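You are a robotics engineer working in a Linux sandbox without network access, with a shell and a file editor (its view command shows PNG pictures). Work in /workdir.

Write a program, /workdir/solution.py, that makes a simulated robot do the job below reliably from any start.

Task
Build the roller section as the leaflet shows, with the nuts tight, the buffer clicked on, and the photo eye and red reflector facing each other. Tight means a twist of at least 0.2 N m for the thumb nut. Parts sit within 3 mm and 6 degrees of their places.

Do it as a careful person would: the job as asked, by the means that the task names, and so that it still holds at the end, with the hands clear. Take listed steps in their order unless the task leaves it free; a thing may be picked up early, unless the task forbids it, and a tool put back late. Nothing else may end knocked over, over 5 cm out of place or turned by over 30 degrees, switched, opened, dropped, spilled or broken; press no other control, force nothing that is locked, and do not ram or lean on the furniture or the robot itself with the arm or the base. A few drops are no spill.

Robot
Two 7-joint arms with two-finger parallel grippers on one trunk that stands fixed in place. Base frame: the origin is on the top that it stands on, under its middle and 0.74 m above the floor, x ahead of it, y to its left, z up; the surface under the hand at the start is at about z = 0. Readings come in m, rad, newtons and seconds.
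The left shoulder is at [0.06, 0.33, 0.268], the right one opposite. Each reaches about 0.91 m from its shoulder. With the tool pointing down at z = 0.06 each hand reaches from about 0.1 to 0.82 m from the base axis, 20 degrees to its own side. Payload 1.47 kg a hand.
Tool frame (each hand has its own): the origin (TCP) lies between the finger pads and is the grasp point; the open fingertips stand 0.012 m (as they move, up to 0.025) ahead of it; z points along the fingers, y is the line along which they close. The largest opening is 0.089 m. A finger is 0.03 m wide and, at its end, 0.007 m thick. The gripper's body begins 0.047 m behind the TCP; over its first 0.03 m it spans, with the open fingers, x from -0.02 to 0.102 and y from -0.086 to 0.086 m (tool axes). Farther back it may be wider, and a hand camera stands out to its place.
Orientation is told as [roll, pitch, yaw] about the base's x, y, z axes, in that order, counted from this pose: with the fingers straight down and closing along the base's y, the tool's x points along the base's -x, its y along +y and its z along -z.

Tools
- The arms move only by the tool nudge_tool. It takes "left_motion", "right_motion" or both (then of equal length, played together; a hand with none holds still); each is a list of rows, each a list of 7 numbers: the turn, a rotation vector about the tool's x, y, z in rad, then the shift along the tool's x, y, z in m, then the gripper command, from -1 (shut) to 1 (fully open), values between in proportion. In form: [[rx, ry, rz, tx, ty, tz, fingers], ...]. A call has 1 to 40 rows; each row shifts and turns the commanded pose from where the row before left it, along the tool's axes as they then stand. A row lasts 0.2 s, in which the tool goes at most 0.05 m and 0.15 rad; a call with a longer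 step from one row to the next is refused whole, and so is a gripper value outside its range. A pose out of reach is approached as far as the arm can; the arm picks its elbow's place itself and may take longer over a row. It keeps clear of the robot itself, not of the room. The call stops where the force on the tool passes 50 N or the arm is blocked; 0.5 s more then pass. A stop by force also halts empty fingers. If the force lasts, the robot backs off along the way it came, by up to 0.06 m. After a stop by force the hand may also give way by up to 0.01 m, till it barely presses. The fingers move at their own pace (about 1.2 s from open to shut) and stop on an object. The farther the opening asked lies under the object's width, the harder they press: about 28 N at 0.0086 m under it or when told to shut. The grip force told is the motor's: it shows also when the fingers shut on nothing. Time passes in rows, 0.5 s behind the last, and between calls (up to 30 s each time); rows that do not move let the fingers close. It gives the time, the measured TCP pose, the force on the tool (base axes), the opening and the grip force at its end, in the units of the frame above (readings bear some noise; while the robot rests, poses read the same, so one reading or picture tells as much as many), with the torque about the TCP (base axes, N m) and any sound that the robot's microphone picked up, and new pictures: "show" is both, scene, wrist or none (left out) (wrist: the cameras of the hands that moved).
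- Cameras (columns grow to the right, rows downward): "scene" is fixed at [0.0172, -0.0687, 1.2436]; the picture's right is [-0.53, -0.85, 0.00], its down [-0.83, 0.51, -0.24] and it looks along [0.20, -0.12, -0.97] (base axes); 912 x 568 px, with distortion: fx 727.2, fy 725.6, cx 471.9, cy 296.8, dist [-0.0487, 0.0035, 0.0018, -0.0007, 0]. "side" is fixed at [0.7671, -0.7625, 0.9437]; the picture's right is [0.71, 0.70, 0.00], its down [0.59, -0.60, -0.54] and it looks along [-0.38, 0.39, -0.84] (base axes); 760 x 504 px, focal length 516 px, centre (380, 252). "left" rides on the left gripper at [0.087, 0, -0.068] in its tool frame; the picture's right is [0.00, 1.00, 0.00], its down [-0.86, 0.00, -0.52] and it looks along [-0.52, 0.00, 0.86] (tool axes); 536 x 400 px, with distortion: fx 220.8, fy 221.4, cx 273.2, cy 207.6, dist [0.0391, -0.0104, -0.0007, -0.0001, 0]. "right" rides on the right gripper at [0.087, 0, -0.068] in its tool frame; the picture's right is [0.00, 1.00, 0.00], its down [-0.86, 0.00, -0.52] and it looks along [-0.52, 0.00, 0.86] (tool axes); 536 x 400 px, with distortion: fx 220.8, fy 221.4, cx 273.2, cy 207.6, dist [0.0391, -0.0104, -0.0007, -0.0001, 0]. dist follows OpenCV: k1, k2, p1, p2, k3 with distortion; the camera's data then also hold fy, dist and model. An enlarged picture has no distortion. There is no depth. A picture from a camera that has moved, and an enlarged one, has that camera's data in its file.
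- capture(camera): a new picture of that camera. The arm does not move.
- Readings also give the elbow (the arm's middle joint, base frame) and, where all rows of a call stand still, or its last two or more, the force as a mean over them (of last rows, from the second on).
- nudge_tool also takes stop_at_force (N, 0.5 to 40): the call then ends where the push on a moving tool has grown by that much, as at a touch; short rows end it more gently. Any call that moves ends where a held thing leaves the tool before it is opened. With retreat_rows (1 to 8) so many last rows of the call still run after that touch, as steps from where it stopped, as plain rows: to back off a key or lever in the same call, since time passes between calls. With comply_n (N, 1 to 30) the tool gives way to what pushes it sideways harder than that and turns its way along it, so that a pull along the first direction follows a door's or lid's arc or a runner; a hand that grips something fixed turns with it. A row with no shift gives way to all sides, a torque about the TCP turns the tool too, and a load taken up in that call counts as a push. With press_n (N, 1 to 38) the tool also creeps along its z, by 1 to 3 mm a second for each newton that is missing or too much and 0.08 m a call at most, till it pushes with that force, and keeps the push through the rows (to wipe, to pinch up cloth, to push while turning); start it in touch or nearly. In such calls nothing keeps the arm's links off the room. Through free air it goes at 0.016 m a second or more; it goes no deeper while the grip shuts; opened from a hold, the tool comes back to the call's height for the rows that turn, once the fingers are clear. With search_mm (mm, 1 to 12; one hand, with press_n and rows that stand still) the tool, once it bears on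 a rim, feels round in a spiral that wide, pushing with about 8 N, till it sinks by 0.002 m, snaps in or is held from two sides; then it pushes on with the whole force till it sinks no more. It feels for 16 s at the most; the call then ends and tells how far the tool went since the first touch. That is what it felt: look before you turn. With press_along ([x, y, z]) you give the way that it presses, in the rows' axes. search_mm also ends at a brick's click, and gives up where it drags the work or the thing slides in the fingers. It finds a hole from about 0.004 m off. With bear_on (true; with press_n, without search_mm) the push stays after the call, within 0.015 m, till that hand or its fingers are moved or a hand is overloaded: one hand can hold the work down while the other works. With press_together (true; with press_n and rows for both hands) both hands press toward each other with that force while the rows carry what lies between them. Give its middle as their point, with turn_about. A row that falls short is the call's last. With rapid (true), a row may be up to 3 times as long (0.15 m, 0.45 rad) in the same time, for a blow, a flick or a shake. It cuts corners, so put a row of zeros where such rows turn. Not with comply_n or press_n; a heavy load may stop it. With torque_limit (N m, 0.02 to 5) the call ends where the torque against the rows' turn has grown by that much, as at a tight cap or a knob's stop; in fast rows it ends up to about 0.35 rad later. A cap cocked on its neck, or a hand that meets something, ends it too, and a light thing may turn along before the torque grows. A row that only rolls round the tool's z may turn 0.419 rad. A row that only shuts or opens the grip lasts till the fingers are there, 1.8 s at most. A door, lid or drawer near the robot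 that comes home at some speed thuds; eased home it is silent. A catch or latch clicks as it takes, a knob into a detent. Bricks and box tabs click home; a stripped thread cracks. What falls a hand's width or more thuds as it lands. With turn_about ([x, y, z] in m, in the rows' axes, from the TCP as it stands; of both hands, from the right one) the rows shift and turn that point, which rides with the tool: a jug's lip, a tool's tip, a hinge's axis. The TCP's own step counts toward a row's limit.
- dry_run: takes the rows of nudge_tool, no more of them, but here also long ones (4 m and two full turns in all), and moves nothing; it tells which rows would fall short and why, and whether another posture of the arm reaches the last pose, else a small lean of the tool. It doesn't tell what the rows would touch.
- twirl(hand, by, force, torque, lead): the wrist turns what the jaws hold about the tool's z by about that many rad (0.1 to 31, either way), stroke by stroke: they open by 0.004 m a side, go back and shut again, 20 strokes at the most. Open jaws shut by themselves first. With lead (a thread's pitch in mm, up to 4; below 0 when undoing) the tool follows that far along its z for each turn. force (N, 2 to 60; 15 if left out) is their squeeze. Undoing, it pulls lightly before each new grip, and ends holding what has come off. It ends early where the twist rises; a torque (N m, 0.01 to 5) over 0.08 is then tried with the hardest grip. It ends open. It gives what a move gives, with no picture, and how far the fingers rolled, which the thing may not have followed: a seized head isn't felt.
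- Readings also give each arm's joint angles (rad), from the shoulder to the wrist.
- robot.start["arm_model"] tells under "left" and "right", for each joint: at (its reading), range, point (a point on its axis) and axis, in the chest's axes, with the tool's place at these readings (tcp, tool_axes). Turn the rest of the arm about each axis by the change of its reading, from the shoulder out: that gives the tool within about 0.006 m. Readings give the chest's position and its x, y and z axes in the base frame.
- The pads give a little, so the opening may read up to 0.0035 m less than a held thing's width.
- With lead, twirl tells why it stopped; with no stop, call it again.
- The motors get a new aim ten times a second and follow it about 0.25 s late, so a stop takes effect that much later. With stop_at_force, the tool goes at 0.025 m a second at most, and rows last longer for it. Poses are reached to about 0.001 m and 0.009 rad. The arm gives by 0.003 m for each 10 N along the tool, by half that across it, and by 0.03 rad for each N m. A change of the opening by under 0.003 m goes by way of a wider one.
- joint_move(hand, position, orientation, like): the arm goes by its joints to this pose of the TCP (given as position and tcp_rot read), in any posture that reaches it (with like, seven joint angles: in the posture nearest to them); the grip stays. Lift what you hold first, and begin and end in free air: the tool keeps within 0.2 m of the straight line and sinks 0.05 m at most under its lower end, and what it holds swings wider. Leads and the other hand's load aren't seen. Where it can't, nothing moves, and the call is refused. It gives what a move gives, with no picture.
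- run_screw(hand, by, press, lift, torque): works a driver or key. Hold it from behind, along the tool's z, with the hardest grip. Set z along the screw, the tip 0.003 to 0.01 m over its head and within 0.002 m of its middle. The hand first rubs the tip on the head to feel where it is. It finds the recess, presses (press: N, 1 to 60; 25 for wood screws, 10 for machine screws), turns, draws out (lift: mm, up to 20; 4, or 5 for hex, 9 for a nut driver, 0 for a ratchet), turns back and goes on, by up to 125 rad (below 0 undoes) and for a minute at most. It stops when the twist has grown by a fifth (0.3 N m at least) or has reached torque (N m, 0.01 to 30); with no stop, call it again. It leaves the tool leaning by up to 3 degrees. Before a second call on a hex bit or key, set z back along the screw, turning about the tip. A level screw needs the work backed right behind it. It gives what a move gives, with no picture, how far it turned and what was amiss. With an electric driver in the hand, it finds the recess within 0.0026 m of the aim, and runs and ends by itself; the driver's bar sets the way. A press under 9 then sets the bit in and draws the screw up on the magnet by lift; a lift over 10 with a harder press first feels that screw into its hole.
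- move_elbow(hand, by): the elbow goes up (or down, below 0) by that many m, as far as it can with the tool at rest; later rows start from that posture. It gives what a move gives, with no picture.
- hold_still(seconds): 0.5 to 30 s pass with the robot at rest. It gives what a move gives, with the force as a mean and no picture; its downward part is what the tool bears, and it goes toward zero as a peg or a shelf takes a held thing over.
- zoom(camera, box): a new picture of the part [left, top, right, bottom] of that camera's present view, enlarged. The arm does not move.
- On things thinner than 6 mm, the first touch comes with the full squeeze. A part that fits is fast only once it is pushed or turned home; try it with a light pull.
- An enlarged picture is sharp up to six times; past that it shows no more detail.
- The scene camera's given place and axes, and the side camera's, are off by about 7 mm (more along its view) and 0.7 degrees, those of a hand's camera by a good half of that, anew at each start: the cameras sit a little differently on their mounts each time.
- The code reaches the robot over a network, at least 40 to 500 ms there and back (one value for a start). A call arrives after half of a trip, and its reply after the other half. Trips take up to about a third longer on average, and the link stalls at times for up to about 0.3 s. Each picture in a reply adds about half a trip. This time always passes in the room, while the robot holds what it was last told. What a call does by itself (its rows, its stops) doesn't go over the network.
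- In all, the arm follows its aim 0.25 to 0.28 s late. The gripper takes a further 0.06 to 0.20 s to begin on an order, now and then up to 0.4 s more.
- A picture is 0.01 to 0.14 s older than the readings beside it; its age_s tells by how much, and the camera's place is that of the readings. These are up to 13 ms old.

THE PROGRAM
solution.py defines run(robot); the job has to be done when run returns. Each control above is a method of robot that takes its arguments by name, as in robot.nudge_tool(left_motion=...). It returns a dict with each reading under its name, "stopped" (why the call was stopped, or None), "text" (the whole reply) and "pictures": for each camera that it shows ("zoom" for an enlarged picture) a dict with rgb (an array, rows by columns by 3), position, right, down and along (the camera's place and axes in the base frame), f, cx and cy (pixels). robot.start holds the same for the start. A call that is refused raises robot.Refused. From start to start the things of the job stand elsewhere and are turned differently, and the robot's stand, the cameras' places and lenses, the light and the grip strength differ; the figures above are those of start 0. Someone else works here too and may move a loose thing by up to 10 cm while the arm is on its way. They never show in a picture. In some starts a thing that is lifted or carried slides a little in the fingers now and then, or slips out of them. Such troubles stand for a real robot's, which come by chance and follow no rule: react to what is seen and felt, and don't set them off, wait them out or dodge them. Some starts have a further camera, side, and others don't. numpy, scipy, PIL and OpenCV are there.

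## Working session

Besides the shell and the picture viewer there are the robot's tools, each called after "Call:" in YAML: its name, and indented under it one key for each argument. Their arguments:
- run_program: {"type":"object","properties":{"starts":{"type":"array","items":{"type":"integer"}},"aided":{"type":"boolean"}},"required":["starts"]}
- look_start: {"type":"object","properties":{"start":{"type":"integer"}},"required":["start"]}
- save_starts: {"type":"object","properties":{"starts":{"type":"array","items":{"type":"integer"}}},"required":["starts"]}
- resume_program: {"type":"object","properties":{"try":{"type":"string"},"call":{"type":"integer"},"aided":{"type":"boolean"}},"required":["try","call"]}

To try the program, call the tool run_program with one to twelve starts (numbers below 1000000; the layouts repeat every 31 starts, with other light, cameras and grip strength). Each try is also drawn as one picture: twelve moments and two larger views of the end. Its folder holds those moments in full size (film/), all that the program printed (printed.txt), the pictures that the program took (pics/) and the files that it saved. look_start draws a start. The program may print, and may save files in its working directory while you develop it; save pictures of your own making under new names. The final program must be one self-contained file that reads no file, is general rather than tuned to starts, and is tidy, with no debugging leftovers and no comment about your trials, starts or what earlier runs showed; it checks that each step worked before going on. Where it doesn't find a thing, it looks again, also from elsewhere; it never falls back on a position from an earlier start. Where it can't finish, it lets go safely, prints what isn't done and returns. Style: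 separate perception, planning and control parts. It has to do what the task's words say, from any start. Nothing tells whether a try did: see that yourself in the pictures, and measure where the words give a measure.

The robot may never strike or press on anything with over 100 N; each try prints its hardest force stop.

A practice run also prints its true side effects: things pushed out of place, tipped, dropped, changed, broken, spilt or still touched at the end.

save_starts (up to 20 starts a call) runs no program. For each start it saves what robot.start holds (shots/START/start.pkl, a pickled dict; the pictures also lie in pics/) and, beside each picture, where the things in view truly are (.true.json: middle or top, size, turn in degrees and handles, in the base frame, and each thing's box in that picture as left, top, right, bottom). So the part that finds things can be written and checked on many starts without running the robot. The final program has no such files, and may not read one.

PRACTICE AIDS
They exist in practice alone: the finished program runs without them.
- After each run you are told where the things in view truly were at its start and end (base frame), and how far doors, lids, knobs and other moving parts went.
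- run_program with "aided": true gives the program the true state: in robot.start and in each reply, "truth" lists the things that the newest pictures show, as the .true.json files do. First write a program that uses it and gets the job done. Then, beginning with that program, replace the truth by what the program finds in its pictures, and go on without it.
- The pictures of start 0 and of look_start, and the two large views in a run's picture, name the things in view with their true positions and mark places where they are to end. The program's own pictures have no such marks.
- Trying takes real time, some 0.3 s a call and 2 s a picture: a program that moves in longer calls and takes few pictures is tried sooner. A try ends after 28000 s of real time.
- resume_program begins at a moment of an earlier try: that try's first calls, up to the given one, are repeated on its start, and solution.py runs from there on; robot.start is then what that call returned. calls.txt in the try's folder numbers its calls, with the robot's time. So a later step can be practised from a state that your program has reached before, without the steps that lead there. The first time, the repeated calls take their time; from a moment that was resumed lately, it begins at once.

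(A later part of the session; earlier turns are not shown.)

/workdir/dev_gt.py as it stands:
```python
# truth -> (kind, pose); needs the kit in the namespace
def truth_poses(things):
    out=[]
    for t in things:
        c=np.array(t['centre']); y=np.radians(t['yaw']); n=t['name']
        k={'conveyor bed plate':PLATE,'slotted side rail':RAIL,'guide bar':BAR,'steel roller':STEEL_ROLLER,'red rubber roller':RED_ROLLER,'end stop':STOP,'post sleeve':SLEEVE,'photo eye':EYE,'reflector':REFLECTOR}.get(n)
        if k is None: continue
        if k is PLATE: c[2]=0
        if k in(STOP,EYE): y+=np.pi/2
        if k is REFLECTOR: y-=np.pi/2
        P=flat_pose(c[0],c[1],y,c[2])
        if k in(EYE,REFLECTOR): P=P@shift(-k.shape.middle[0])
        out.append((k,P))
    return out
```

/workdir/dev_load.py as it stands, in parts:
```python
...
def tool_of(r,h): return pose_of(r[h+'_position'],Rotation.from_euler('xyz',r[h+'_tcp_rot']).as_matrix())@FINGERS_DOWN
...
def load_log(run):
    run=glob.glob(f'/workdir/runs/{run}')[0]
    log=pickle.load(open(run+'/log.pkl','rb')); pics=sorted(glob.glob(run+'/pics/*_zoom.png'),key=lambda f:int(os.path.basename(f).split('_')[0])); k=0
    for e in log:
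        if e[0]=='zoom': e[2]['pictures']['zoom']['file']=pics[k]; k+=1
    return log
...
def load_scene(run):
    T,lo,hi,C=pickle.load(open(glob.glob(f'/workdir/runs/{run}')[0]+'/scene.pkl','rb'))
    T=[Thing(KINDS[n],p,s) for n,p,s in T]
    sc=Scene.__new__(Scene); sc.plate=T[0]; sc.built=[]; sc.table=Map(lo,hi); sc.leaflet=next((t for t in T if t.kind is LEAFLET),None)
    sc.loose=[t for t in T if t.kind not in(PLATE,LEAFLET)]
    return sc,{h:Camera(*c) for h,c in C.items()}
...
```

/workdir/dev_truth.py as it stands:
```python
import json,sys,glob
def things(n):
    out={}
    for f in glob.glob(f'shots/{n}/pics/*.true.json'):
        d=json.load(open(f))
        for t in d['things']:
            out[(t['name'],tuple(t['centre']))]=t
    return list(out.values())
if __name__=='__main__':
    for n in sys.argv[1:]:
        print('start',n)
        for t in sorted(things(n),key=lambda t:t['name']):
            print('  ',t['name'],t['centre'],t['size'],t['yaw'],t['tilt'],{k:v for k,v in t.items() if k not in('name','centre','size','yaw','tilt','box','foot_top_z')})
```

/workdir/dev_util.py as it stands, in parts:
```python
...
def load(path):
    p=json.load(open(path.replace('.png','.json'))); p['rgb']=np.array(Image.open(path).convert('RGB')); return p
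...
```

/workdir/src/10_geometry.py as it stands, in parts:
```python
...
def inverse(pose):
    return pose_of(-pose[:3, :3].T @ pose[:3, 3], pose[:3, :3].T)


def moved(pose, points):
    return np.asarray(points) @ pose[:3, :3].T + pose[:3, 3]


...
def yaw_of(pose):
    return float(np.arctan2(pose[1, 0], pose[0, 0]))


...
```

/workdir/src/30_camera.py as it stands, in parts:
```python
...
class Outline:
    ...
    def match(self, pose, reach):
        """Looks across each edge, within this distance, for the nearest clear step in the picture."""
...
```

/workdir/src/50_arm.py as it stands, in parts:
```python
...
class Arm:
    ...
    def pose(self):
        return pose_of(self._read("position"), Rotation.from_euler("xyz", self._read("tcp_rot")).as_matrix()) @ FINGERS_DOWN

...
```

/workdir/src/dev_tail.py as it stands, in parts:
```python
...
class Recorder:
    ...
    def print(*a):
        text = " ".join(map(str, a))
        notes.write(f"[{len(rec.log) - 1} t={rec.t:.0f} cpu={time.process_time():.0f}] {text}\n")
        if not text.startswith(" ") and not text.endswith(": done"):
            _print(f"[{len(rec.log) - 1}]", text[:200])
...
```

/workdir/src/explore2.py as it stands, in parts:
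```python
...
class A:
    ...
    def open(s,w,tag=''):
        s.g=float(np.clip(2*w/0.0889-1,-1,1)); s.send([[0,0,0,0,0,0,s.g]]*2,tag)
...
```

View /tmp/o.png

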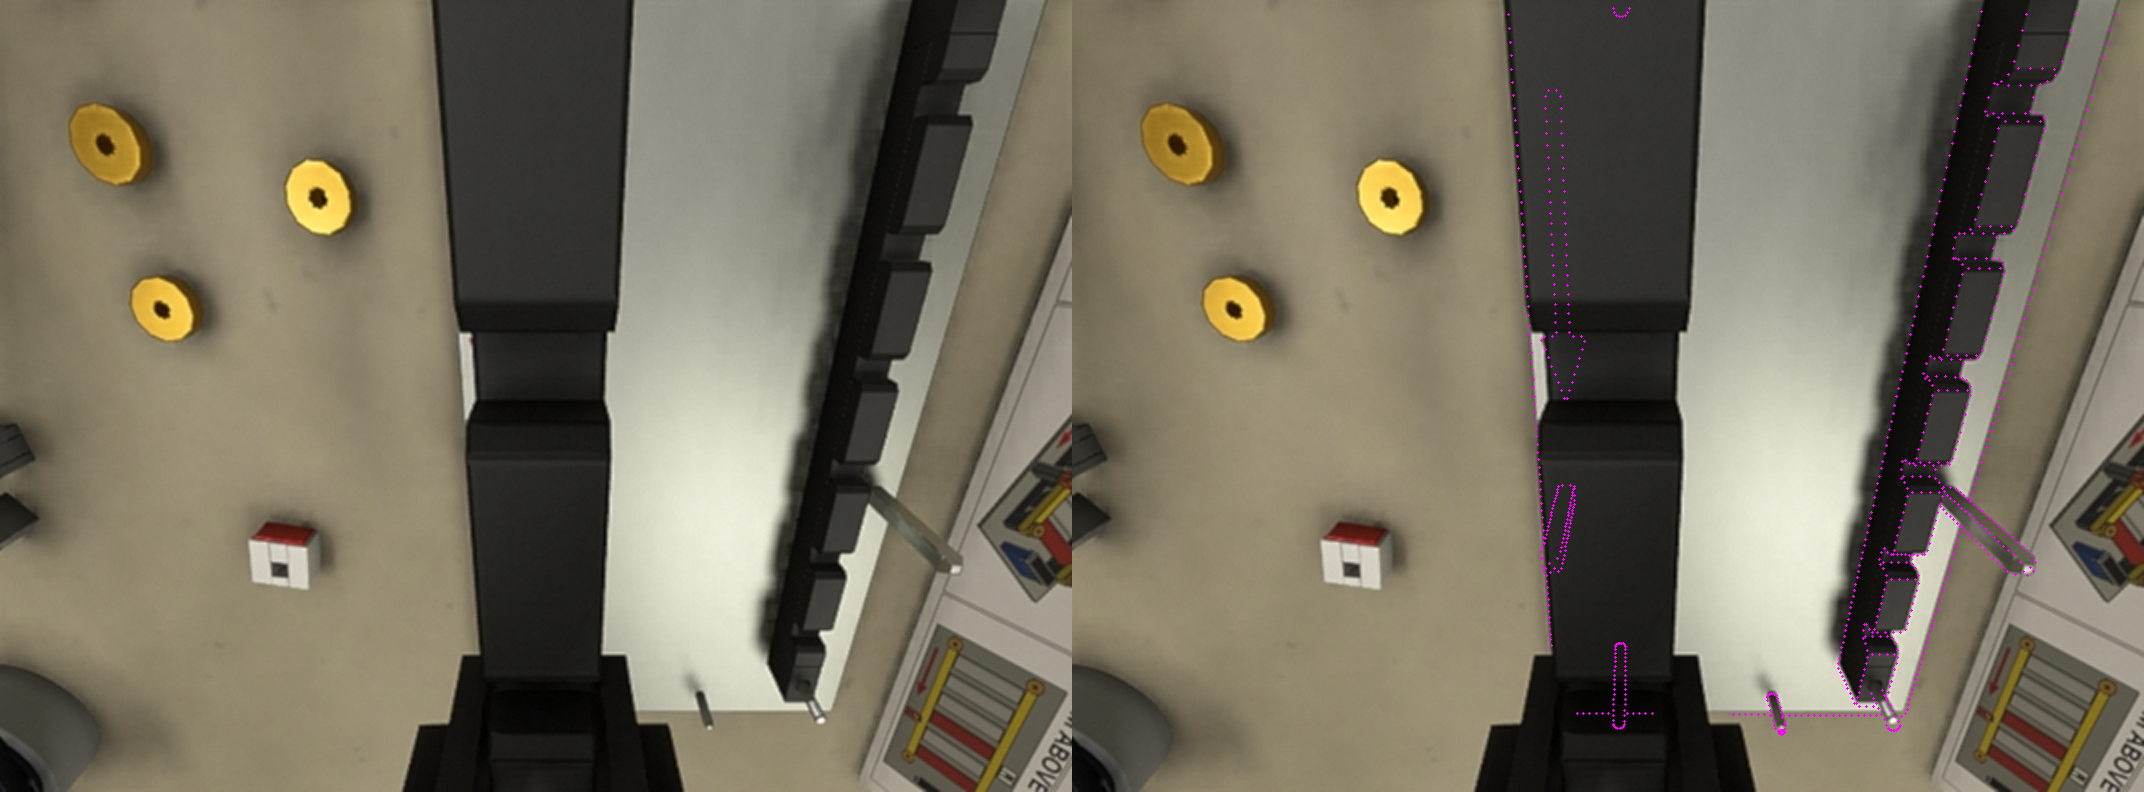

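```bash
cd /workdir; cat > /tmp/a.py <<'EOF'
import pickle,glob,re,numpy as np,sys
for run in sorted(glob.glob('/workdir/runs/01[456]_*')):
    log=pickle.load(open(run+'/log.pkl','rb'))
    notes={}
    for l in open(run+'/notes.txt'):
        m=re.match(r'\[(\d+).*\]   in hand ([a-z ]+) ',l)
        if m: notes[int(m[1])]=m[2]
    kind=None; out=[]
    for i,(n,kw,r) in enumerate(log):
        if i in notes: kind=notes[i]
        if kw.get('search_mm'):
            h='left' if 'left_motion' in kw else 'right'
            a=log[i-1][2]
            d=(np.array(r[h+'_position'])-a[h+'_position'])*1e3; dr=np.array(r[h+'_tcp_rot'])-a[h+'_tcp_rot']
            print(run[-11:],i,kind,'z0 %.1f'%(a[h+'_position'][2]*1e3),'d',d.round(1),'dr',dr.round(3),'dt %.0f'%(r['t']-a['t']),(r['stopped'] or '')[30:100], [ (k,v) for k,v in r.items() if 'since' in k or 'went' in k])
    print(run[-11:],'inserts',len(notes))
EOF
python3 /tmp/a.py | cut -c1-230
```

```text
/014_start5 inserts 0
/014_start8 inserts 0
/014_start9 inserts 0
/015_start1 59 None z0 104.4 d [ -2.4  -0.5 -63.7] dr [ 0.026 -0.018 -0.012] dt 10  [('the right tool went since the first touch', [-0.0033, -0.0005, -0.0637])]
/015_start1 80 None z0 98.8 d [  4.5  -3.  -29.2] dr [0.028 0.161 0.047] dt 11  it sank and bears again, or is held from two sides; the commanded pos [('the right tool went since the first touch', [0.0046, -0.0028, -0.0294])]
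/015_start1 82 None z0 69.2 d [ 1.5 -1.  -4. ] dr [0.006 0.005 0.032] dt 17  [('the right tool went since the first touch', [0.0017, -0.0008, -0.0029])]
/015_start1 84 None z0 65.3 d [ 5.3 -0.4 -2.7] dr [0.011 0.012 0.048] dt 17  [('the right tool went since the first touch', [0.0049, -0.0002, -0.0026])]
/015_start1 93 None z0 91.4 d [ -1.7  -1.6 -52.2] dr [ 0.004  0.009 -0.001] dt 20  [('the right tool went since the first touch', [-0.0016, -0.002, -0.0007])]
/015_start1 291 None z0 94.4 d [  0.1  -1.  -16. ] dr [ 0.006 -0.004  0.   ] dt 6  it sank and bears again, or is held from two sides; the commanded pos [('the right tool went since the first touch', [-0.0001, -0.0008, -0.016])]
/015_start1 315 None z0 98.8 d [-0.3  0.2 -0.1] dr [0.    0.018 0.005] dt 6 it sank and bears again, or is held from two sides; the commanded pose [('the left tool went since the first touch', [-0.0003, 0.0002, -0.0001])]
/015_start1 366 None z0 114.6 d [-2.7  3.9  0. ] dr [0.005 0.009 0.   ] dt 17  [('the right tool went since the first touch', [-0.003, 0.0033, -0.0001])]
/015_start1 368 None z0 114.4 d [-3.3 -0.1 -0.1] dr [ 0.006 -0.001 -0.014] dt 17  [('the right tool went since the first touch', [-0.0035, -0.0002, -0.0002])]
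/015_start1 370 None z0 114.3 d [-2.   4.3 -0.3] dr [ 0.002  0.007 -0.014] dt 17  [('the right tool went since the first touch', [-0.0026, 0.0037, -0.0001])]
/015_start1 379 None z0 114.0 d [-1.7  4.1 -0.1] dr [ 0.006  0.004 -0.015] dt 17  [('the right tool went since the first touch', [-0.0022, 0.0037, -0.0001])]
/015_start1 381 None z0 113.9 d [-2.  4.  0.] dr [ 0.     0.006 -0.012] dt 17  [('the right tool went since the first touch', [-0.0024, 0.0039, -0.0001])]
/015_start1 383 None z0 113.6 d [-4.2  1.9 -0.4] dr [ 0.01   0.001 -0.007] dt 17  [('the right tool went since the first touch', [-0.0043, 0.0014, -0.0001])]
/015_start1 391 None z0 113.5 d [-4.  0.  0.] dr [ 0.009  0.001 -0.013] dt 17  [('the right tool went since the first touch', [-0.0042, 0.0004, -0.0001])]
/015_start1 393 None z0 113.5 d [-1.4  4.1 -0.4] dr [ 0.003  0.002 -0.017] dt 17  [('the right tool went since the first touch', [-0.0016, 0.0036, -0.0001])]
/015_start1 395 None z0 113.0 d [-3.5  3.5  0. ] dr [-0.004  0.     0.003] dt 17  [('the right tool went since the first touch', [-0.0022, 0.0031, -0.0001])]
/015_start1 404 None z0 113.1 d [-4.1  0.  -0.2] dr [ 0.007  0.008 -0.011] dt 17  [('the right tool went since the first touch', [-0.0037, -0.0001, -0.0002])]
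/015_start1 406 None z0 112.9 d [-3.7  1.  -0.2] dr [ 0.006  0.01  -0.012] dt 17  [('the right tool went since the first touch', [-0.004, 0.0006, -0.0002])]
/015_start1 408 None z0 112.7 d [-2.2 -0.3 -0.1] dr [ 0.001  0.008 -0.01 ] dt 17  [('the right tool went since the first touch', [-0.0027, -0.0008, -0.0001])]
/015_start1 inserts 0
/015_start2 56 None z0 91.4 d [ -0.7  -0.4 -52.5] dr [0.005 0.013 0.008] dt 20  [('the left tool went since the first touch', [-0.0014, -0.001, -0.0013])]
/015_start2 75 None z0 93.3 d [  1.3   0.7 -52.3] dr [-0.006  0.005  0.001] dt 7 it sank and bears again, or is held from two sides; the commanded pose [('the left tool went since the first touch', [0.0014, 0.0009, -0.0523])]
/015_start2 187 None z0 65.0 d [-0.5  0.5 -7.7] dr [0.000e+00 5.000e-03 6.276e+00] dt 3 it sank and bears again, or is held from two sides; the commanded pose [('the left tool went since the first touch', [-0.001, 0.0012, -0.0084]
/015_start2 260 None z0 95.5 d [  0.2   1.6 -16. ] dr [ 0.    -0.017  0.001] dt 5 it sank and bears again, or is held from two sides; the commanded pose [('the left tool went since the first touch', [0.0001, 0.0014, -0.0162])]
/015_start2 318 None z0 101.8 d [-0.7 -0.5 -3.8] dr [5.000e-03 0.000e+00 6.276e+00] dt 8 it sank and bears again, or is held from two sides; the commanded pose [('the left tool went since the first touch', [-0.001, -0.0004, -0.003
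/015_start2 372 None z0 102.7 d [-3.2 -0.1 -4.2] dr [ 0.004 -0.001 -0.001] dt 8 it sank and bears again, or is held from two sides; the commanded pose [('the left tool went since the first touch', [-0.0039, 0.0003, -0.0041])]
/015_start2 459 None z0 111.2 d [-0.7  3.2 -0.1] dr [ 0.005 -0.006  0.001] dt 17  [('the left tool went since the first touch', [-0.0006, 0.0032, 0.0])]
/015_start2 461 None z0 110.7 d [-3.1 -0.8 -0.2] dr [2.000e-03 6.000e-03 6.259e+00] dt 17  [('the left tool went since the first touch', [-0.0031, -0.0007, -0.0002])]
/015_start2 463 None z0 109.9 d [-1.   0.9 -2.1] dr [-0.002  0.002 -0.03 ] dt 17  [('the left tool went since the first touch', [-0.0013, -0.0002, 0.0])]
/015_start2 470 None z0 107.9 d [ 0.6  3.1 -0.2] dr [2.000e-03 5.000e-03 6.257e+00] dt 17  [('the left tool went since the first touch', [0.0005, 0.0032, 0.0002])]
/015_start2 472 None z0 107.8 d [ 2.  -5.1  0.4] dr [-0.008  0.007 -6.246] dt 17  [('the left tool went since the first touch', [0.0013, -0.0058, 0.0002])]
/015_start2 474 None z0 108.2 d [-2.6 -1.7  0.2] dr [ 0.006 -0.001 -0.005] dt 17  [('the left tool went since the first touch', [-0.0025, -0.0017, 0.0002])]
/015_start2 481 None z0 107.9 d [-3.3 -0.1  0.3] dr [-0.004  0.011 -0.018] dt 17  [('the left tool went since the first touch', [-0.0033, 0.0, 0.0002])]
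/015_start2 483 None z0 108.3 d [ 0.1 -0.4  0. ] dr [ 5.000e-03  1.000e-03 -6.261e+00] dt 17  [('the left tool went since the first touch', [0.0001, -0.0018, -0.0001])]
/015_start2 485 None z0 107.9 d [0.8 2.7 0.5] dr [ 3.000e-03 -2.000e-03  6.248e+00] dt 17  [('the left tool went since the first touch', [0.0002, 0.0025, 0.0002])]
/015_start2 492 None z0 108.1 d [ 1.1 -3.   0.9] dr [-0.003  0.009  0.012] dt 17  [('the left tool went since the first touch', [0.0004, -0.003, 0.0006])]
/015_start2 494 None z0 108.9 d [-1.6 -3.2  0.1] dr [1.000e-03 1.200e-02 6.261e+00] dt 17  [('the left tool went since the first touch', [-0.0018, -0.0029, 0.0002])]
/015_start2 496 None z0 108.9 d [-0.4  3.9 -0.3] dr [ 0.002 -0.005 -0.021] dt 17  [('the left tool went since the first touch', [-0.0002, 0.0038, -0.0003])]
/015_start2 inserts 0
/015_start5 57 None z0 95.3 d [  0.6  -0.9 -52. ] dr [ 0.016 -0.001 -0.002] dt 8  it sank and bears again, or is held from two sides; the commanded pos [('the right tool went since the first touch', [0.0007, -0.0011, -0.052])]
/015_start5 75 None z0 95.0 d [ -0.8   0.1 -52.1] dr [ 0.005 -0.038 -0.005] dt 12  [('the right tool went since the first touch', [-0.0011, 0.0006, -0.0522])]
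/015_start5 334 None z0 94.3 d [  0.6   1.4 -15.3] dr [-0.002 -0.009  0.013] dt 7  it sank and bears again, or is held from two sides; the commanded pos [('the right tool went since the first touch', [-0.0005, 0.0016, -0.0002])]
/015_start5 372 None z0 97.2 d [-2.   0.  -1.1] dr [ 0.     0.011 -0.019] dt 17  [('the right tool went since the first touch', [-0.0023, 0.0, -0.001])]
/015_start5 418 None z0 110.1 d [-3.5 -0.3 -0.9] dr [ 0.005  0.012 -0.016] dt 17  [('the left tool went since the first touch', [-0.0032, -0.0001, -0.0008])]
/015_start5 420 None z0 108.2 d [ 0.3 -1.6 -0.2] dr [-0.002 -0.002  0.021] dt 17  [('the left tool went since the first touch', [0.0001, -0.0024, 0.0001])]
/015_start5 422 None z0 107.9 d [-2.7  0.   0.1] dr [ 0.005  0.009 -0.045] dt 17  [('the left tool went since the first touch', [-0.0025, 0.0002, 0.0002])]
/015_start5 430 None z0 108.2 d [-0.3 -0.9  0.1] dr [-0.001  0.004 -0.03 ] dt 17  [('the left tool went since the first touch', [-0.0007, -0.0007, 0.0001])]
/015_start5 432 None z0 108.1 d [0.1 1.  0. ] dr [ 0.002 -0.004 -0.005] dt 17  [('the left tool went since the first touch', [0.0012, 0.0023, -0.0003])]
/015_start5 434 None z0 107.2 d [0.  1.8 0.2] dr [ 0.011 -0.001 -0.008] dt 17  [('the left tool went since the first touch', [-0.0002, 0.0029, 0.0])]
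/015_start5 443 None z0 107.5 d [ 0.2  0.1 -1.4] dr [-0.001  0.007  0.005] dt 17  [('the left tool went since the first touch', [0.0002, 0.0007, -0.0015])]
/015_start5 445 None z0 106.0 d [-0.9  1.3 -0.3] dr [ 0.01   0.007 -0.024] dt 9 it sank and bears again, or is held from two sides; the commanded pose [('the left tool went since the first touch', [-0.0012, 0.0015, -0.0002])]
/015_start5 447 None z0 105.3 d [ 0.6 -1.2 -0.9] dr [-0.008  0.004  0.01 ] dt 8 it sank and bears again, or is held from two sides; the commanded pose [('the left tool went since the first touch', [0.0003, -0.001, -0.0002])]
/015_start5 456 None z0 104.2 d [-0.5  1.2 -0.1] dr [ 0.02  -0.005 -0.011] dt 7 it sank and bears again, or is held from two sides; the commanded pose [('the left tool went since the first touch', [-0.0006, 0.0012, -0.0001])]
/015_start5 458 None z0 103.6 d [ 1.2 -1.2 -0.4] dr [-0.013  0.001  0.007] dt 8 it sank and bears again, or is held from two sides; the commanded pose [('the left tool went since the first touch', [0.0009, -0.0013, -0.0002])]
/015_start5 460 None z0 102.8 d [-1.1  1.4  0. ] dr [ 0.011  0.004 -0.012] dt 7 it sank and bears again, or is held from two sides; the commanded pose [('the left tool went since the first touch', [-0.0013, 0.0015, -0.0001])]
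/015_start5 inserts 0
/015_start9 55 None z0 91.8 d [ -0.1  -0.9 -49.2] dr [ 0.004 -0.019  0.   ] dt 6  it sank and bears again, or is held from two sides; the commanded pos [('the right tool went since the first touch', [-0.0003, -0.0008, -0.049])]
/015_start9 77 None z0 84.6 d [ -0.3  -0.6 -42.8] dr [-0.002  0.056 -0.002] dt 6  it sank and bears again, or is held from two sides; the commanded pos [('the right tool went since the first touch', [-0.0002, -0.0001, -0.0214])]
/015_start9 272 None z0 95.2 d [-0.2  1.7 -8.2] dr [ 0.002 -0.035  0.   ] dt 4  it sank and bears again, or is held from two sides; the commanded pos [('the right tool went since the first touch', [-0.0002, 0.0016, -0.0083])]
/015_start9 310 None z0 100.5 d [-3.1  1.6 -3.2] dr [ 0.009  0.039 -0.003] dt 15 it sank and bears again, or is held from two sides; the commanded pose [('the left tool went since the first touch', [-0.0025, 0.0018, -0.0004])]
/015_start9 330 None z0 103.1 d [-3.   0.9 -4.3] dr [0.003 0.004 0.002] dt 9 it sank and bears again, or is held from two sides; the commanded pose [('the left tool went since the first touch', [-0.0032, 0.0011, -0.0041])]
/015_start9 351 None z0 101.3 d [-3.6 -0.7 -4.3] dr [ 0.005  0.016 -0.012] dt 11  it sank and bears again, or is held from two sides; the commanded pos [('the right tool went since the first touch', [-0.0036, -0.0007, -0.0044])]
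/015_start9 385 None z0 102.4 d [-3.9 -0.7 -4.3] dr [ 0.005  0.017 -0.007] dt 9  it sank and bears again, or is held from two sides; the commanded pos [('the right tool went since the first touch', [-0.0039, -0.0008, -0.004])]
/015_start9 inserts 0
016_start10 61 side rail z0 85.0 d [ -0.4   2.3 -25.5] dr [-0.002 -0.119 -0.003] dt 9  it sank and bears again, or is held from two sides; the commanded pos [('the right tool went since the first touch', [-0.0009, 0.0022, -0.0253]
016_start10 159 guide bar z0 106.7 d [ -2.9  -5.4 -12.2] dr [0.015 0.028 0.007] dt 13  it sank and bears again, or is held from two sides; the commanded pos [('the right tool went since the first touch', [-0.0027, -0.0057, -0.0124
016_start10 161 guide bar z0 93.5 d [ -0.6  -1.5 -15.6] dr [ 0.012  0.009 -0.008] dt 18  [('the right tool went since the first touch', [-0.0014, -0.0017, -0.0006])]
016_start10 181 thumb nut z0 101.3 d [-5.1  8.3 -2.8] dr [-0.002  0.007  0.   ] dt 6  [('the right tool went since the first touch', [-0.0061, 0.0071, -0.0019])]
016_start10 inserts 6
016_start11 75 side rail z0 93.2 d [ -0.3  -0.4 -51.7] dr [ 0.001 -0.043  0.004] dt 6  it sank and bears again, or is held from two sides; the commanded pos [('the right tool went since the first touch', [-0.0006, -0.0004, -0.0499
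016_start11 140 guide bar z0 107.3 d [ 0.4 -3.6 -6.3] dr [-0.009 -0.039  0.008] dt 5  it sank and bears again, or is held from two sides; the commanded pos [('the right tool went since the first touch', [0.0005, -0.0033, -0.006])]
016_start11 142 guide bar z0 93.5 d [ -2.4  -1.3 -15.1] dr [ 0.005  0.058 -0.011] dt 7  it sank and bears again, or is held from two sides; the commanded pos [('the right tool went since the first touch', [-0.0028, -0.0016, -0.015
016_start11 162 thumb nut z0 101.9 d [ 8.3  1.2 -7.5] dr [-0.007  0.005 -0.007] dt 8 it sank and bears again, or is held from two sides; the commanded pose [('the left tool went since the first touch', [0.0071, 0.0022, -0.0066])]
016_start11 186 thumb nut z0 102.4 d [ 3.6 -4.7 -5.5] dr [0.    0.006 0.003] dt 8 it sank and bears again, or is held from two sides; the commanded pose [('the left tool went since the first touch', [0.003, -0.0038, -0.0052])]
016_start11 inserts 7
/016_start2 76 side rail z0 107.2 d [ -2.   -1.3 -12.3] dr [ 0.003 -0.08  -0.033] dt 5 it sank and bears again, or is held from two sides; the commanded pose [('the left tool went since the first touch', [-0.0023, -0.0014, -0.0125
/016_start2 78 side rail z0 93.7 d [ -6.5   1.1 -53.1] dr [ 0.003 -0.004 -0.06 ] dt 20  [('the left tool went since the first touch', [-0.0067, 0.0012, -0.0021])]
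/016_start2 inserts 2
/016_start5 61 side rail z0 82.8 d [ -0.9  -0.5 -41.7] dr [-0.003  0.055  0.002] dt 6  it sank and bears again, or is held from two sides; the commanded pos [('the right tool went since the first touch', [-0.0011, 0.0, -0.0217])]
/016_start5 82 side rail z0 53.4 d [  1.8  -0.8 -10.2] dr [-0.004 -0.002 -0.004] dt 9  it sank and bears again, or is held from two sides; the commanded pos [('the right tool went since the first touch', [0.0016, -0.0005, -0.0039]
/016_start5 190 thumb nut z0 101.5 d [-2.3 -3.3 -5.9] dr [0.    0.006 0.   ] dt 7  it sank and bears again, or is held from two sides; the commanded pos [('the right tool went since the first touch', [-0.0032, -0.0037, -0.0058])]
/016_start5 inserts 14
/016_start7 57 side rail z0 92.3 d [ -0.2  -0.6 -52.2] dr [ 0.     0.043 -0.001] dt 8 it sank and bears again, or is held from two sides; the commanded pose [('the left tool went since the first touch', [-0.0001, -0.0009, -0.0464]
/016_start7 91 side rail z0 94.7 d [ -1.   -0.4 -52.7] dr [-0.002  0.075 -0.005] dt 9 it sank and bears again, or is held from two sides; the commanded pose [('the left tool went since the first touch', [-0.001, -0.0003, -0.0524])
/016_start7 187 thumb nut z0 100.1 d [  5.2   1.3 -11. ] dr [0.001 0.005 0.013] dt 7 it sank and bears again, or is held from two sides; the commanded pose [('the left tool went since the first touch', [0.0041, 0.001, -0.0088])]
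/016_start7 216 thumb nut z0 100.3 d [  7.1  -0.7 -11.3] dr [ 0.002  0.005 -0.002] dt 5 it sank and bears again, or is held from two sides; the commanded pose [('the left tool went since the first touch', [0.0048, -0.0007, -0.0085
/016_start7 244 thumb nut z0 103.3 d [-5.  -1.5 -4.5] dr [0.008 0.017 0.001] dt 13 it sank and bears again, or is held from two sides; the commanded pose [('the left tool went since the first touch', [-0.0058, -0.001, -0.0043])]
/016_start7 inserts 9
/016_start9 133 guide bar z0 107.4 d [  0.   -3.4 -28.3] dr [-0.005 -0.005 -0.003] dt 8  it sank and bears again, or is held from two sides; the commanded pos [('the right tool went since the first touch', [-0.0005, -0.0039, -0.02
/016_start9 153 thumb nut z0 101.8 d [-2.8 -0.2 -3.3] dr [ 0.015  0.01  -0.004] dt 10 it sank and bears again, or is held from two sides; the commanded pose [('the left tool went since the first touch', [-0.0028, -0.0001, -0.0031]
/016_start9 inserts 14
```

```bash
cd /workdir; cat > /tmp/a.py <<'EOF'
exec(open('/workdir/dev_load.py').read())
import re
np.set_printoptions(precision=1,suppress=True,linewidth=200)
TN={'side rail':'slotted side rail','red roller':'red rubber roller'}
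for run in sorted(glob.glob('runs/016_*')):
    run=run[5:]; log=load_log(run)
    for l in open(f'runs/{run}/notes.txt'):
        m=re.match(r'\[(\d+).*\]   in hand ([a-z ]+) (.*)',l)
        if not m: continue
        i=int(m[1]); name=TN.get(m[2],m[2]); h=log[i][1]['camera']
        r=[e[2] for e in log[:i] if 'left_position' in e[2]][-1]; tool=tool_of(r,h)
        j=max(k for k in range(i) if log[k][0]=='nudge_tool' and h+'_motion' in log[k][1] and log[k][1][h+'_motion'][0][6]==-1 and log[k-1][0]=='nudge_tool' and log[k-1][1].get(h+'_motion',[[0]*6+[-1]])[0][6]>-1)
        t0=tool_of(log[j][2],h); z=max(k for k in range(j) if log[k][0]=='zoom')
        def near(tr,tool):
            c=[t for t in tr or [] if t['name']==name]
            return min(c,key=lambda t:np.linalg.norm(t['centre']-tool[:3,3])) if c else None
        a,b=near(log[z][2].get('truth'),t0),near(log[i][2].get('truth'),tool)
        if a and b:
            A,B=moved(inverse(t0),a['centre'])*1e3,moved(inverse(tool),b['centre'])*1e3
            print(run[4:],i,m[2],'at pick',A,'true slide',B-A,'tilt',b['tilt'],'| est',m[3])
EOF
./py /tmp/a.py
```

```text
start10 56 side rail at pick [ 0.6 -0.1 14.3] true slide [ 0.2 -0.5 -0.6] tilt 0 | est 0.61 [-0.4 -0.  -1.4] -0.0
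start10 77 side rail at pick [ 0.3 -1.6 12.8] true slide [-0.5  1.2  0.4] tilt 0 | est 0.6 [-0.2 -0.  -1.2] -0.1
start10 98 steel roller at pick [-0.  -0.5 14.4] true slide [-0.2  0.   0.3] tilt 1 | est 1.06 [ 0.2  0.  -1.7] -0.2
start10 130 steel roller at pick [ 1.6 -1.5 12.8] true slide [-0.5  1.1 -0.2] tilt 5 | est 1.08 [ 0.  -0.  -1.7] 0.0
start10 151 guide bar at pick [ 2.   0.3 24.1] true slide [ 0.8 -0.5 -1.1] tilt 0 | est 0.95 [-3.6 -0.  -1.1] 0.3
start11 51 side rail at pick [-1.6 -0.9 14.5] true slide [ 0.8  1.3 -0.2] tilt 0 | est 0.6 [-0.3  0.  -0.9] -0.0
start11 70 side rail at pick [-0.3  0.7 13.5] true slide [ 0.7 -1.3  0.2] tilt 0 | est 0.65 [-0.1  0.  -0.9] -0.1
start11 90 steel roller at pick [-0.9 -0.3 14.4] true slide [-0.2 -0.4  0.1] tilt 0 | est 1.14 [ 0.2  0.  -1.4] -0.3
start11 113 steel roller at pick [ 0.2  0.5 14. ] true slide [ 0.2 -0.7 -0.1] tilt 3 | est 1.07 [-0.1 -0.  -1.3] -0.1
start11 135 guide bar at pick [ 1.  -0.6 24.1] true slide [ 0.7  0.6 -0.3] tilt 0 | est 0.98 [ 0.   0.  -0.4] 0.4
start2 52 side rail at pick [-0.9  0.5 12.9] true slide [ 0.7 -0.5 -0.3] tilt 0 | est 0.62 [ 0.   0.  -0.2] -0.1
start2 71 side rail at pick [ 0.7  0.  15.3] true slide [-0.3 -0.   0.1] tilt 0 | est 0.65 [-0.1  0.  -0.5] -0.1
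start5 56 side rail at pick [-1.2 -0.3 13.5] true slide [-0.   0.2  0. ] tilt 0 | est 0.61 [-0.8  0.  -0.2] 0.1
start5 76 side rail at pick [-0.3 -1.  13.9] true slide [0.4 1.4 1.7] tilt 0 | est 0.64 [-0.4  0.   1.4] 0.0
start5 121 steel roller at pick [-0.7  0.4 13.5] true slide [ 0.1 -0.5  0.2] tilt 27 | est 1.1 [-0.2  0.  -0.7] 0.0
start5 146 steel roller at pick [ 0.5 -0.2 12.2] true slide [ 0.1 -0.2  0. ] tilt 3 | est 1.04 [ 0.1  0.  -0.7] 0.1
start5 167 guide bar at pick [ 0.1 -0.9 23.8] true slide [-0.4  0.9 -0. ] tilt 0 | est 0.88 [0.  0.  0.4] 1.0
start5 255 end stop at pick [ 1.4 -0.4 25.8] true slide [0.  1.  0.5] tilt 0 | est 1.01 [-0.4  0.  -0.1] -0.2
start5 294 post sleeve at pick [-0.   0.7 23.4] true slide [-0.1 -0.6  0.3] tilt 0 | est 0.75 [-1.   0.   0.4] 0.9
start5 317 post sleeve at pick [ 0.4 -0.4 25.3] true slide [-0.6  0.5 -0.4] tilt 0 | est 0.79 [-0.2 -0.  -0.1] 0.3
start5 379 photo eye at pick [-3.2  0.6 24.4] true slide [-0.5 -0.2  0.4] tilt 0 | est 0.95 [-1.6  0.   0.8] -0.7
start5 408 photo eye at pick [ 0.8  0.2 17.2] true slide [-0.  -0.1  0.2] tilt 0 | est 0.97 [-1.4 -0.   0.6] -1.0
start5 427 reflector at pick [-1.2  0.9 24.9] true slide [ 0.1 -1.1 -0.3] tilt 0 | est 0.22 [-1.4  0.   0. ] -0.2
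start5 443 reflector at pick [-5.   1.5 17.3] true slide [ 0.7 -1.9 -0.3] tilt 0 | est 0.89 [-1.   0.   0.2] -0.9
start7 51 side rail at pick [ 1.  -0.3 12.4] true slide [-0.9 -0.3  0.4] tilt 0 | est 0.66 [-1.   0.   0.3] -0.1
start7 86 side rail at pick [-0.6  0.6 14.6] true slide [-0.6 -1.2  0.4] tilt 1 | est 0.65 [-0.4  0.  -0.2] 0.2
start7 106 steel roller at pick [-1.7 -1.6 14.9] true slide [0.5 1.9 0.6] tilt 3 | est 1.16 [ 0.   0.  -0.6] -0.1
start7 128 steel roller at pick [ 0.4  0.2 14.4] true slide [-0.1 -0.7  0.1] tilt 2 | est 1.14 [-0.3  0.  -0.6] -0.1
start7 161 guide bar at pick [-0.4  0.3 23. ] true slide [0.6 0.1 0.1] tilt 0 | est 0.86 [0.  0.  0.8] 0.2
start7 268 end stop at pick [ 2.2  0.1 24.1] true slide [-0.5 -0.   6.7] tilt 2 | est 1.03 [-0.4  0.   7.3] -1.5
start9 52 side rail at pick [-0.9  1.  13.8] true slide [-0.  -0.8  0.1] tilt 3 | est 0.55 [ 0.6 -0.  -0.9] 2.8
start9 73 side rail at pick [-0.2  0.9 13.8] true slide [-0.5 -1.2  0.4] tilt 0 | est 0.67 [-1.  -0.   0.5] 0.1
start9 91 steel roller at pick [-0.3  0.3 14.4] true slide [ 0.2 -0.3  0.3] tilt 0 | est 1.18 [ 0.3 -0.  -1. ] -0.2
start9 110 steel roller at pick [-0.5  0.8 13.2] true slide [ 0.1 -1.   0.4] tilt 4 | est 1.11 [ 0.3 -0.  -0.9] -0.2
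start9 129 guide bar at pick [-0.7  0.  24.4] true slide [ 0.  -0.3  0. ] tilt 0 | est 0.94 [-3.  -0.   0.7] 0.2
start9 175 end stop at pick [ 0.2 -0.2 24.5] true slide [-0.1 -0.3  0.4] tilt 1 | est 1.0 [-0.3 -0.  -0.2] -0.3
start9 214 post sleeve at pick [ 0.3  0.2 24.3] true slide [-0.7 -0.3 -0.1] tilt 0 | est 0.77 [-1.2 -0.   0.9] 0.8
start9 236 post sleeve at pick [ 0.2  0.1 18.5] true slide [-0.5 -0.2  0.7] tilt 0 | est 0.24 [-0.6 -0.   0.5] 0.9
start9 254 post sleeve at pick [-0.4  0.4 25. ] true slide [-0.5 -0.6 -0.3] tilt 0 | est 0.58 [-0.8 -0.   1.1] 0.6
start9 275 photo eye at pick [ 6.7  0.7 17.5] true slide [ 0.4 -1.2 -0.3] tilt 0 | est 0.81 [-1.8 -0.   1.5] -1.2
start9 296 reflector at pick [ 1.4  0.2 21.4] true slide [-0.3  0.1  0.2] tilt 0 | est 0.28 [-1.3 -0.   0.7] -0.2
start9 312 reflector at pick [-4.5 -0.7 17. ] true slide [ 0.5 -0.1  0.4] tilt 0 | est 0.96 [-1.1 -0.   0.6] -0.6
```

```bash
cd /workdir; ls -l --time-style=full-iso runs/016_start9 runs/016_start10 runs/016_start2 | cut -c25-120; ls -l --time-style=full-iso runs/016_start9/pics | sed -n '2p;20p;60p;100p;140p;180p' | cut -c25-120; ls -ld --time-style=full-iso runs/01[3-6]* | cut -c25-120; tail -12 runs/016_start9/calls.txt | cut -c1-200
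```

```text
   13272 1970-01-01 00:00:00.000000000 +0000 calls.txt
    4096 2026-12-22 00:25:37.876660309 +0000 film
 1491224 1970-01-01 00:00:00.000000000 +0000 film.png
 2829944 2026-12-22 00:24:34.284658118 +0000 log.pkl
   22404 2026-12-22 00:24:34.132658112 +0000 notes.txt
   12288 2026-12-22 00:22:46.684657608 +0000 pics
    1113 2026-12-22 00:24:34.132658112 +0000 printed.txt
    4871 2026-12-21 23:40:55.043589854 +0000 scene.pkl
  100245 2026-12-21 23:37:10.058116129 +0000 solution.py



    1693 1970-01-01 00:00:00.000000000 +0000 calls.txt
    4096 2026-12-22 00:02:24.420612285 +0000 film
 1520835 1970-01-01 00:00:00.000000000 +0000 film.png
  376971 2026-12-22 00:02:02.852611541 +0000 log.pkl
    2102 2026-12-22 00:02:02.832611541 +0000 notes.txt
    4096 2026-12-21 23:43:41.551577666 +0000 pics
    1245 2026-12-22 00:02:02.832611541 +0000 printed.txt
    4871 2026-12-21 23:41:03.318601652 +0000 scene.pkl
  100245 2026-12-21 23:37:30.821594378 +0000 solution.py



    6620 1970-01-01 00:00:00.000000000 +0000 calls.txt
    4096 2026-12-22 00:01:02.548609463 +0000 film
 1431555 1970-01-01 00:00:00.000000000 +0000 film.png
 1350537 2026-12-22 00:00:21.200608038 +0000 log.pkl
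    3868 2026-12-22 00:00:21.116608035 +0000 notes.txt
    4096 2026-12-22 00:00:13.543748454 +0000 pics
      65 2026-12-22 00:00:21.116608035 +0000 printed.txt
    4871 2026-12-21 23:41:13.406171449 +0000 scene.pkl
  100245 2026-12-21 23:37:29.030356588 +0000 solution.py
    274 1970-01-01 00:00:00.000000000 +0000 000_left.json
    202 1970-01-01 00:00:00.000000000 +0000 020_zoom.json
    202 1970-01-01 00:00:00.000000000 +0000 095_zoom.json
    198 1970-01-01 00:00:00.000000000 +0000 180_zoom.json
    202 1970-01-01 00:00:00.000000000 +0000 271_zoom.json
    201 1970-01-01 00:00:00.000000000 +0000 358_zoom.json
 4096 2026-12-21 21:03:27.252242235 +0000 runs/013_start0
 4096 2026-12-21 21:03:09.532241624 +0000 runs/013_start1
 4096 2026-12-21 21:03:08.632241593 +0000 runs/013_start12
 4096 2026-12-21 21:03:33.052242435 +0000 runs/013_start2
 4096 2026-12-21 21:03:33.060242435 +0000 runs/013_start3
 4096 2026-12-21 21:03:13.288241754 +0000 runs/013_start4
 4096 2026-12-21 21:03:11.796241702 +0000 runs/013_start6
 4096 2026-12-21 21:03:33.852242463 +0000 runs/013_start7
 4096 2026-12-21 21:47:17.740332893 +0000 runs/014_start5
 4096 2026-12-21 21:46:55.180332116 +0000 runs/014_start8
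 4096 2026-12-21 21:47:13.620332751 +0000 runs/014_start9
 4096 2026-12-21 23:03:42.440490902 +0000 runs/015_start1
 4096 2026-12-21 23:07:22.772498496 +0000 runs/015_start2
 4096 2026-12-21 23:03:35.636490667 +0000 runs/015_start5
 4096 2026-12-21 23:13:23.460510926 +0000 runs/015_start9
 4096 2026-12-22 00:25:38.372660326 +0000 runs/016_start10
 4096 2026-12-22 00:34:34.336678798 +0000 runs/016_start11
 4096 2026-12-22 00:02:24.788612297 +0000 runs/016_start2
 4096 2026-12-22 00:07:40.188623167 +0000 runs/016_start5
 4096 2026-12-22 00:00:03.620607432 +0000 runs/016_start7
 4096 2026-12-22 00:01:03.644609501 +0000 runs/016_start9
309 874.1 s nudge_tool
310 876.4 s nudge_tool
311 881.8 s nudge_tool
312 882.1 s zoom
313 882.8 s zoom
314 886.0 s nudge_tool
315 887.6 s nudge_tool
316 890.0 s nudge_tool
317 891.6 s nudge_tool
318 893.7 s nudge_tool
319 894.1 s zoom
320 901.8 s nudge_tool
```

```bash
cd /workdir; cat > /tmp/a.py <<'EOF'
import pickle,glob,re,numpy as np,sys
for run in sorted(glob.glob('/workdir/runs/01[456]_*')):
    log=pickle.load(open(run+'/log.pkl','rb'))
    tg=None; carries=0; drops=[]
    for i,(n,kw,r) in enumerate(log):
        if n!='nudge_tool': continue
        h='left' if 'left_motion' in kw else 'right'
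        m=np.array(kw[h+'_motion'])
        if m[0,6]==-1 and not m[:,:6].any() and 'press_n' not in kw and r[h+'_opening']>0.008: tg=r['t']; pg=np.array(r[h+'_position']); carries+=1; w=r[h+'_opening']
        elif tg is not None and m[0,6]==-1 and (r[h+'_opening']<w-0.006 or 'left the tool' in (r['stopped'] or '')):
            drops.append(f"call{i} w{w*1e3:.0f} dt{r['t']-tg:.1f} moved{((np.array(r[h+'_position'])-pg)*1e3).round()} {(r['stopped'] or '')[8:18]}/{len(m)} o{r[h+'_opening']*1e3:.0f} {r.get('heard')}"); tg=None
        elif m[0,6]>-1: tg=None
    print(run[-11:],carries,'carries'); [print('    ',d) for d in drops]
EOF
python3 /tmp/a.py | cut -c1-230
```

```text
/014_start5 0 carries
/014_start8 0 carries
/014_start9 0 carries
/015_start1 14 carries
/015_start2 18 carries
/015_start5 16 carries
     call157 w32 dt2.7 moved[  1. -51. 124.] in row 6 (/6 o0 None
     call200 w32 dt4.9 moved[ -24. -259.  132.] in row 9 (/15 o0 thud
/015_start9 18 carries
016_start10 7 carries
     call114 w32 dt2.4 moved[  2.   2. 138.] in row 7 (/7 o0 None
016_start11 7 carries
/016_start2 2 carries
/016_start5 18 carries
     call106 w32 dt2.3 moved[ -1.  -0. 141.] in row 7 (/7 o0 None
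     call213 w14 dt4.9 moved[335. 117. 120.] /10 o0 thud
     call335 w22 dt7.5 moved[ 337. -558.  140.] in row 21 /21 o0 thud
     call395 w22 dt5.1 moved[-83. 345. 139.] in row 12 /17 o0 thud
/016_start7 11 carries
     call70 w16 dt1.9 moved[  3.  -1. 173.] in row 7 (/9 o0 None
     call146 w16 dt2.0 moved[  1.   1. 178.] in row 8 (/9 o0 None
/016_start9 14 carries
```

```bash
cd /workdir; ./tr 016_start7 274 298 q | cut -c1-260; cat > /tmp/a.py <<'EOF'
exec(open('/workdir/dev_load.py').read())
sc,_=load_scene('016_start7')
for t in sc.things: print(t.kind.name,t.pose[:3,3]*1e3,round(np.degrees(yaw_of(t.pose))))
EOF
./py /tmp/a.py
```

```text
274 zoom l 
    # verify 1.07 [ 0.5  0.1 -0.5] -0.3
    # end stop: done
275 nudge l 30r d[400.5 -1062.3 -189.9] g24  -> t719 [104.9 823.3 362.1] [0.002 0.000 -1.661] F[0.4 -0.1 0.1] T[-0.01 -0.02 0.02] o24.5 q[-0.77 0.09 -0.76 1.58 0.07 1.50 -0.05]
276 dry_r r 17r d[-480.6 -1008.4 270.5] g89  right hand would fall short: row 10, 11, 12, 13 (row 10: the arm would meet the other arm; short by 
277 dry_r r 17r d[-463.6 -1017.0 270.5] g89  right hand would fall short: row 10, 11, 12, 13 (row 10: the arm would meet the other arm; short by 
278 dry_r r 17r d[-495.5 -1002.1 270.5] g89  right hand would fall short: row 10, 11, 12, 13, 14 (row 10: the arm would meet the other arm; short
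279 dry_r r 23r d[763.5 -553.2 270.4] g89  right hand would fall short: row 10, 11, 12, 13, 14 (row 10: the arm would meet the other arm; short
280 dry_r r 23r d[747.0 -550.8 270.4] g89  right hand would fall short: row 10, 11, 12, 13, 14 (row 10: the arm would meet the other arm; short
281 dry_r r 23r d[779.9 -555.2 270.4] g89  right hand would fall short: row 10, 11, 12, 13, 14, 15 (row 10: the arm would meet the other arm; s
282 dry_r r 21r d[-389.1 -537.8 329.5] g89  right hand would fall short: row 10, 11, 12, 13, 14 (row 10: the arm would meet the other arm; short
283 dry_r r 21r d[-401.0 -536.9 329.5] g89  right hand would fall short: row 10, 11, 12, 13, 14 (row 10: the arm would meet the other arm; short
284 dry_r r 21r d[-372.2 -541.7 329.5] g89  right hand would fall short: row 10, 11, 12, 13 (row 10: the arm would meet the other arm; short by 
285 dry_r r 24r d[361.3 -537.1 329.4] g89  right hand would fall short: row 10, 11, 12, 13 (row 10: the arm would meet the other arm; short by 
286 dry_r r 20r d[-544.5 -267.7 336.5] g89  right hand would fall short: row 10, 11, 12, 13 (row 10: the arm would meet the other arm; short by 
287 dry_r r 24r d[343.5 -525.5 329.4] g89  right hand would fall short: row 10, 11, 12, 13 (row 10: the arm would meet the other arm; short by 
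288 dry_r r 24r d[379.1 -548.6 329.4] g89  right hand would fall short: row 10, 11, 12, 13 (row 10: the arm would meet the other arm; short by 
289 dry_r r 21r d[-19.0 -809.2 385.3] g89  right hand would fall short: row 12, 13, 14 (row 12: the arm would meet the other arm; short by 0.01
290 dry_r r 22r d[-40.7 -783.2 421.5] g89  every row is in reach
291 nudge r 36r d[468.6 -1155.4 614.9] g89  -> t740 [194.0 174.2 175.8] [0.000 0.786 -0.782] F[-0.1 0.0 -0.1] T[-0.02 0.02 -0.03] o88.9 q[1.11 0.15 -0.05 2.17 1.06 0.90 -2.02]
292 zoom r 
293 nudge r 5r d[-13.9 -0.8 114.2] g89  -> t742 [154.7 211.1 107.7] [-0.002 0.785 -0.784] F[-0.6 0.4 -0.2] T[-0.02 0.00 -0.01] o88.9 q[1.23 0.33 -0.03 2.13 1.24 0.76 -2.14]
294 nudge r 3r d[-3.8 0.8 27.9] g89  -> t743 [154.7 211.1 107.9] [0.000 0.785 -0.784] F[0.1 0.2 -0.2] T[-0.02 0.03 -0.01] o88.9 q[1.23 0.33 -0.03 2.13 1.24 0.76 -2.14]
    # buffer: the right arm did not get where it should (it fell short)
295 nudge r 2r d[0.0 0.0 0.0] g89  -> t744 [154.8 211.1 107.9] [0.000 0.785 -0.784] F[-0.4 0.5 -0.9] T[0.03 -0.01 -0.01] o88.9 q[1.23 0.33 -0.03 2.13 1.24 0.76 -2.14]
296 nudge r 7r d[6.1 1.0 -81.7] g89  -> t745 [154.8 211.1 107.9] [0.000 0.785 -0.784] F[0.8 -0.3 -0.5] T[-0.04 0.00 -0.02] o88.9 q[1.23 0.33 -0.03 2.13 1.24 0.76 -2.14]
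    # buffer: the right arm did not get where it should (it fell short)
297 nudge r 2r d[0.0 0.0 0.0] g89  -> t746 [154.8 211.1 107.9] [0.000 0.785 -0.784] F[-1.0 -0.5 0.1] T[-0.01 0.02 -0.03] o88.9 q[1.23 0.33 -0.03 2.13 1.24 0.76 -2.14]
298 nudge r 7r d[6.1 1.0 -81.7] g89  -> t747 [154.8 211.1 107.9] [0.000 0.785 -0.784] F[-0.5 0.1 0.5] T[-0.01 0.03 0.01] o88.9 q[1.23 0.33 -0.03 2.13 1.24 0.76 -2.14]
    # buffer: the right arm did not get where it should (it fell short)
bed plate [424.86 121.14  -0.  ] -88
leaflet [568.63  49.5    0.  ] -1
side rail [ 338.13 -132.59   18.  ] 2
side rail [ 343.56 -197.16   18.  ] 176
guide bar [ 291.79 -392.12    9.  ] 28
guide bar [ 360.02 -241.23    9.  ] 0
red roller [270.13 226.53  16.  ] 91
red roller [566.77 548.8   16.  ] -4
steel roller [351.29 407.    22.  ] 91
steel roller [344.99 622.64  16.  ] 135
steel roller [258.09 405.35  22.  ] 91
steel roller [304.98 405.91  22.  ] 91
roller rack [373.14 408.24   0.  ] 1
end stop [210.64 560.85  31.  ] 161
buffer [137.81 229.48  10.  ] 45
photo eye [86.93 46.65 11.  ] -92
reflector [220.73 203.18  11.  ] 177
post sleeve [ 67.56 -54.49  28.  ] 55
post sleeve [202.17 293.91  28.  ] 35
thumb nut [234.82 -52.53   6.  ] -3
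thumb nut [168.67 118.26   6.  ] 1
thumb nut [204.61  47.95   6.  ] -24
thumb nut [158.42 452.72   6.  ] 6
```

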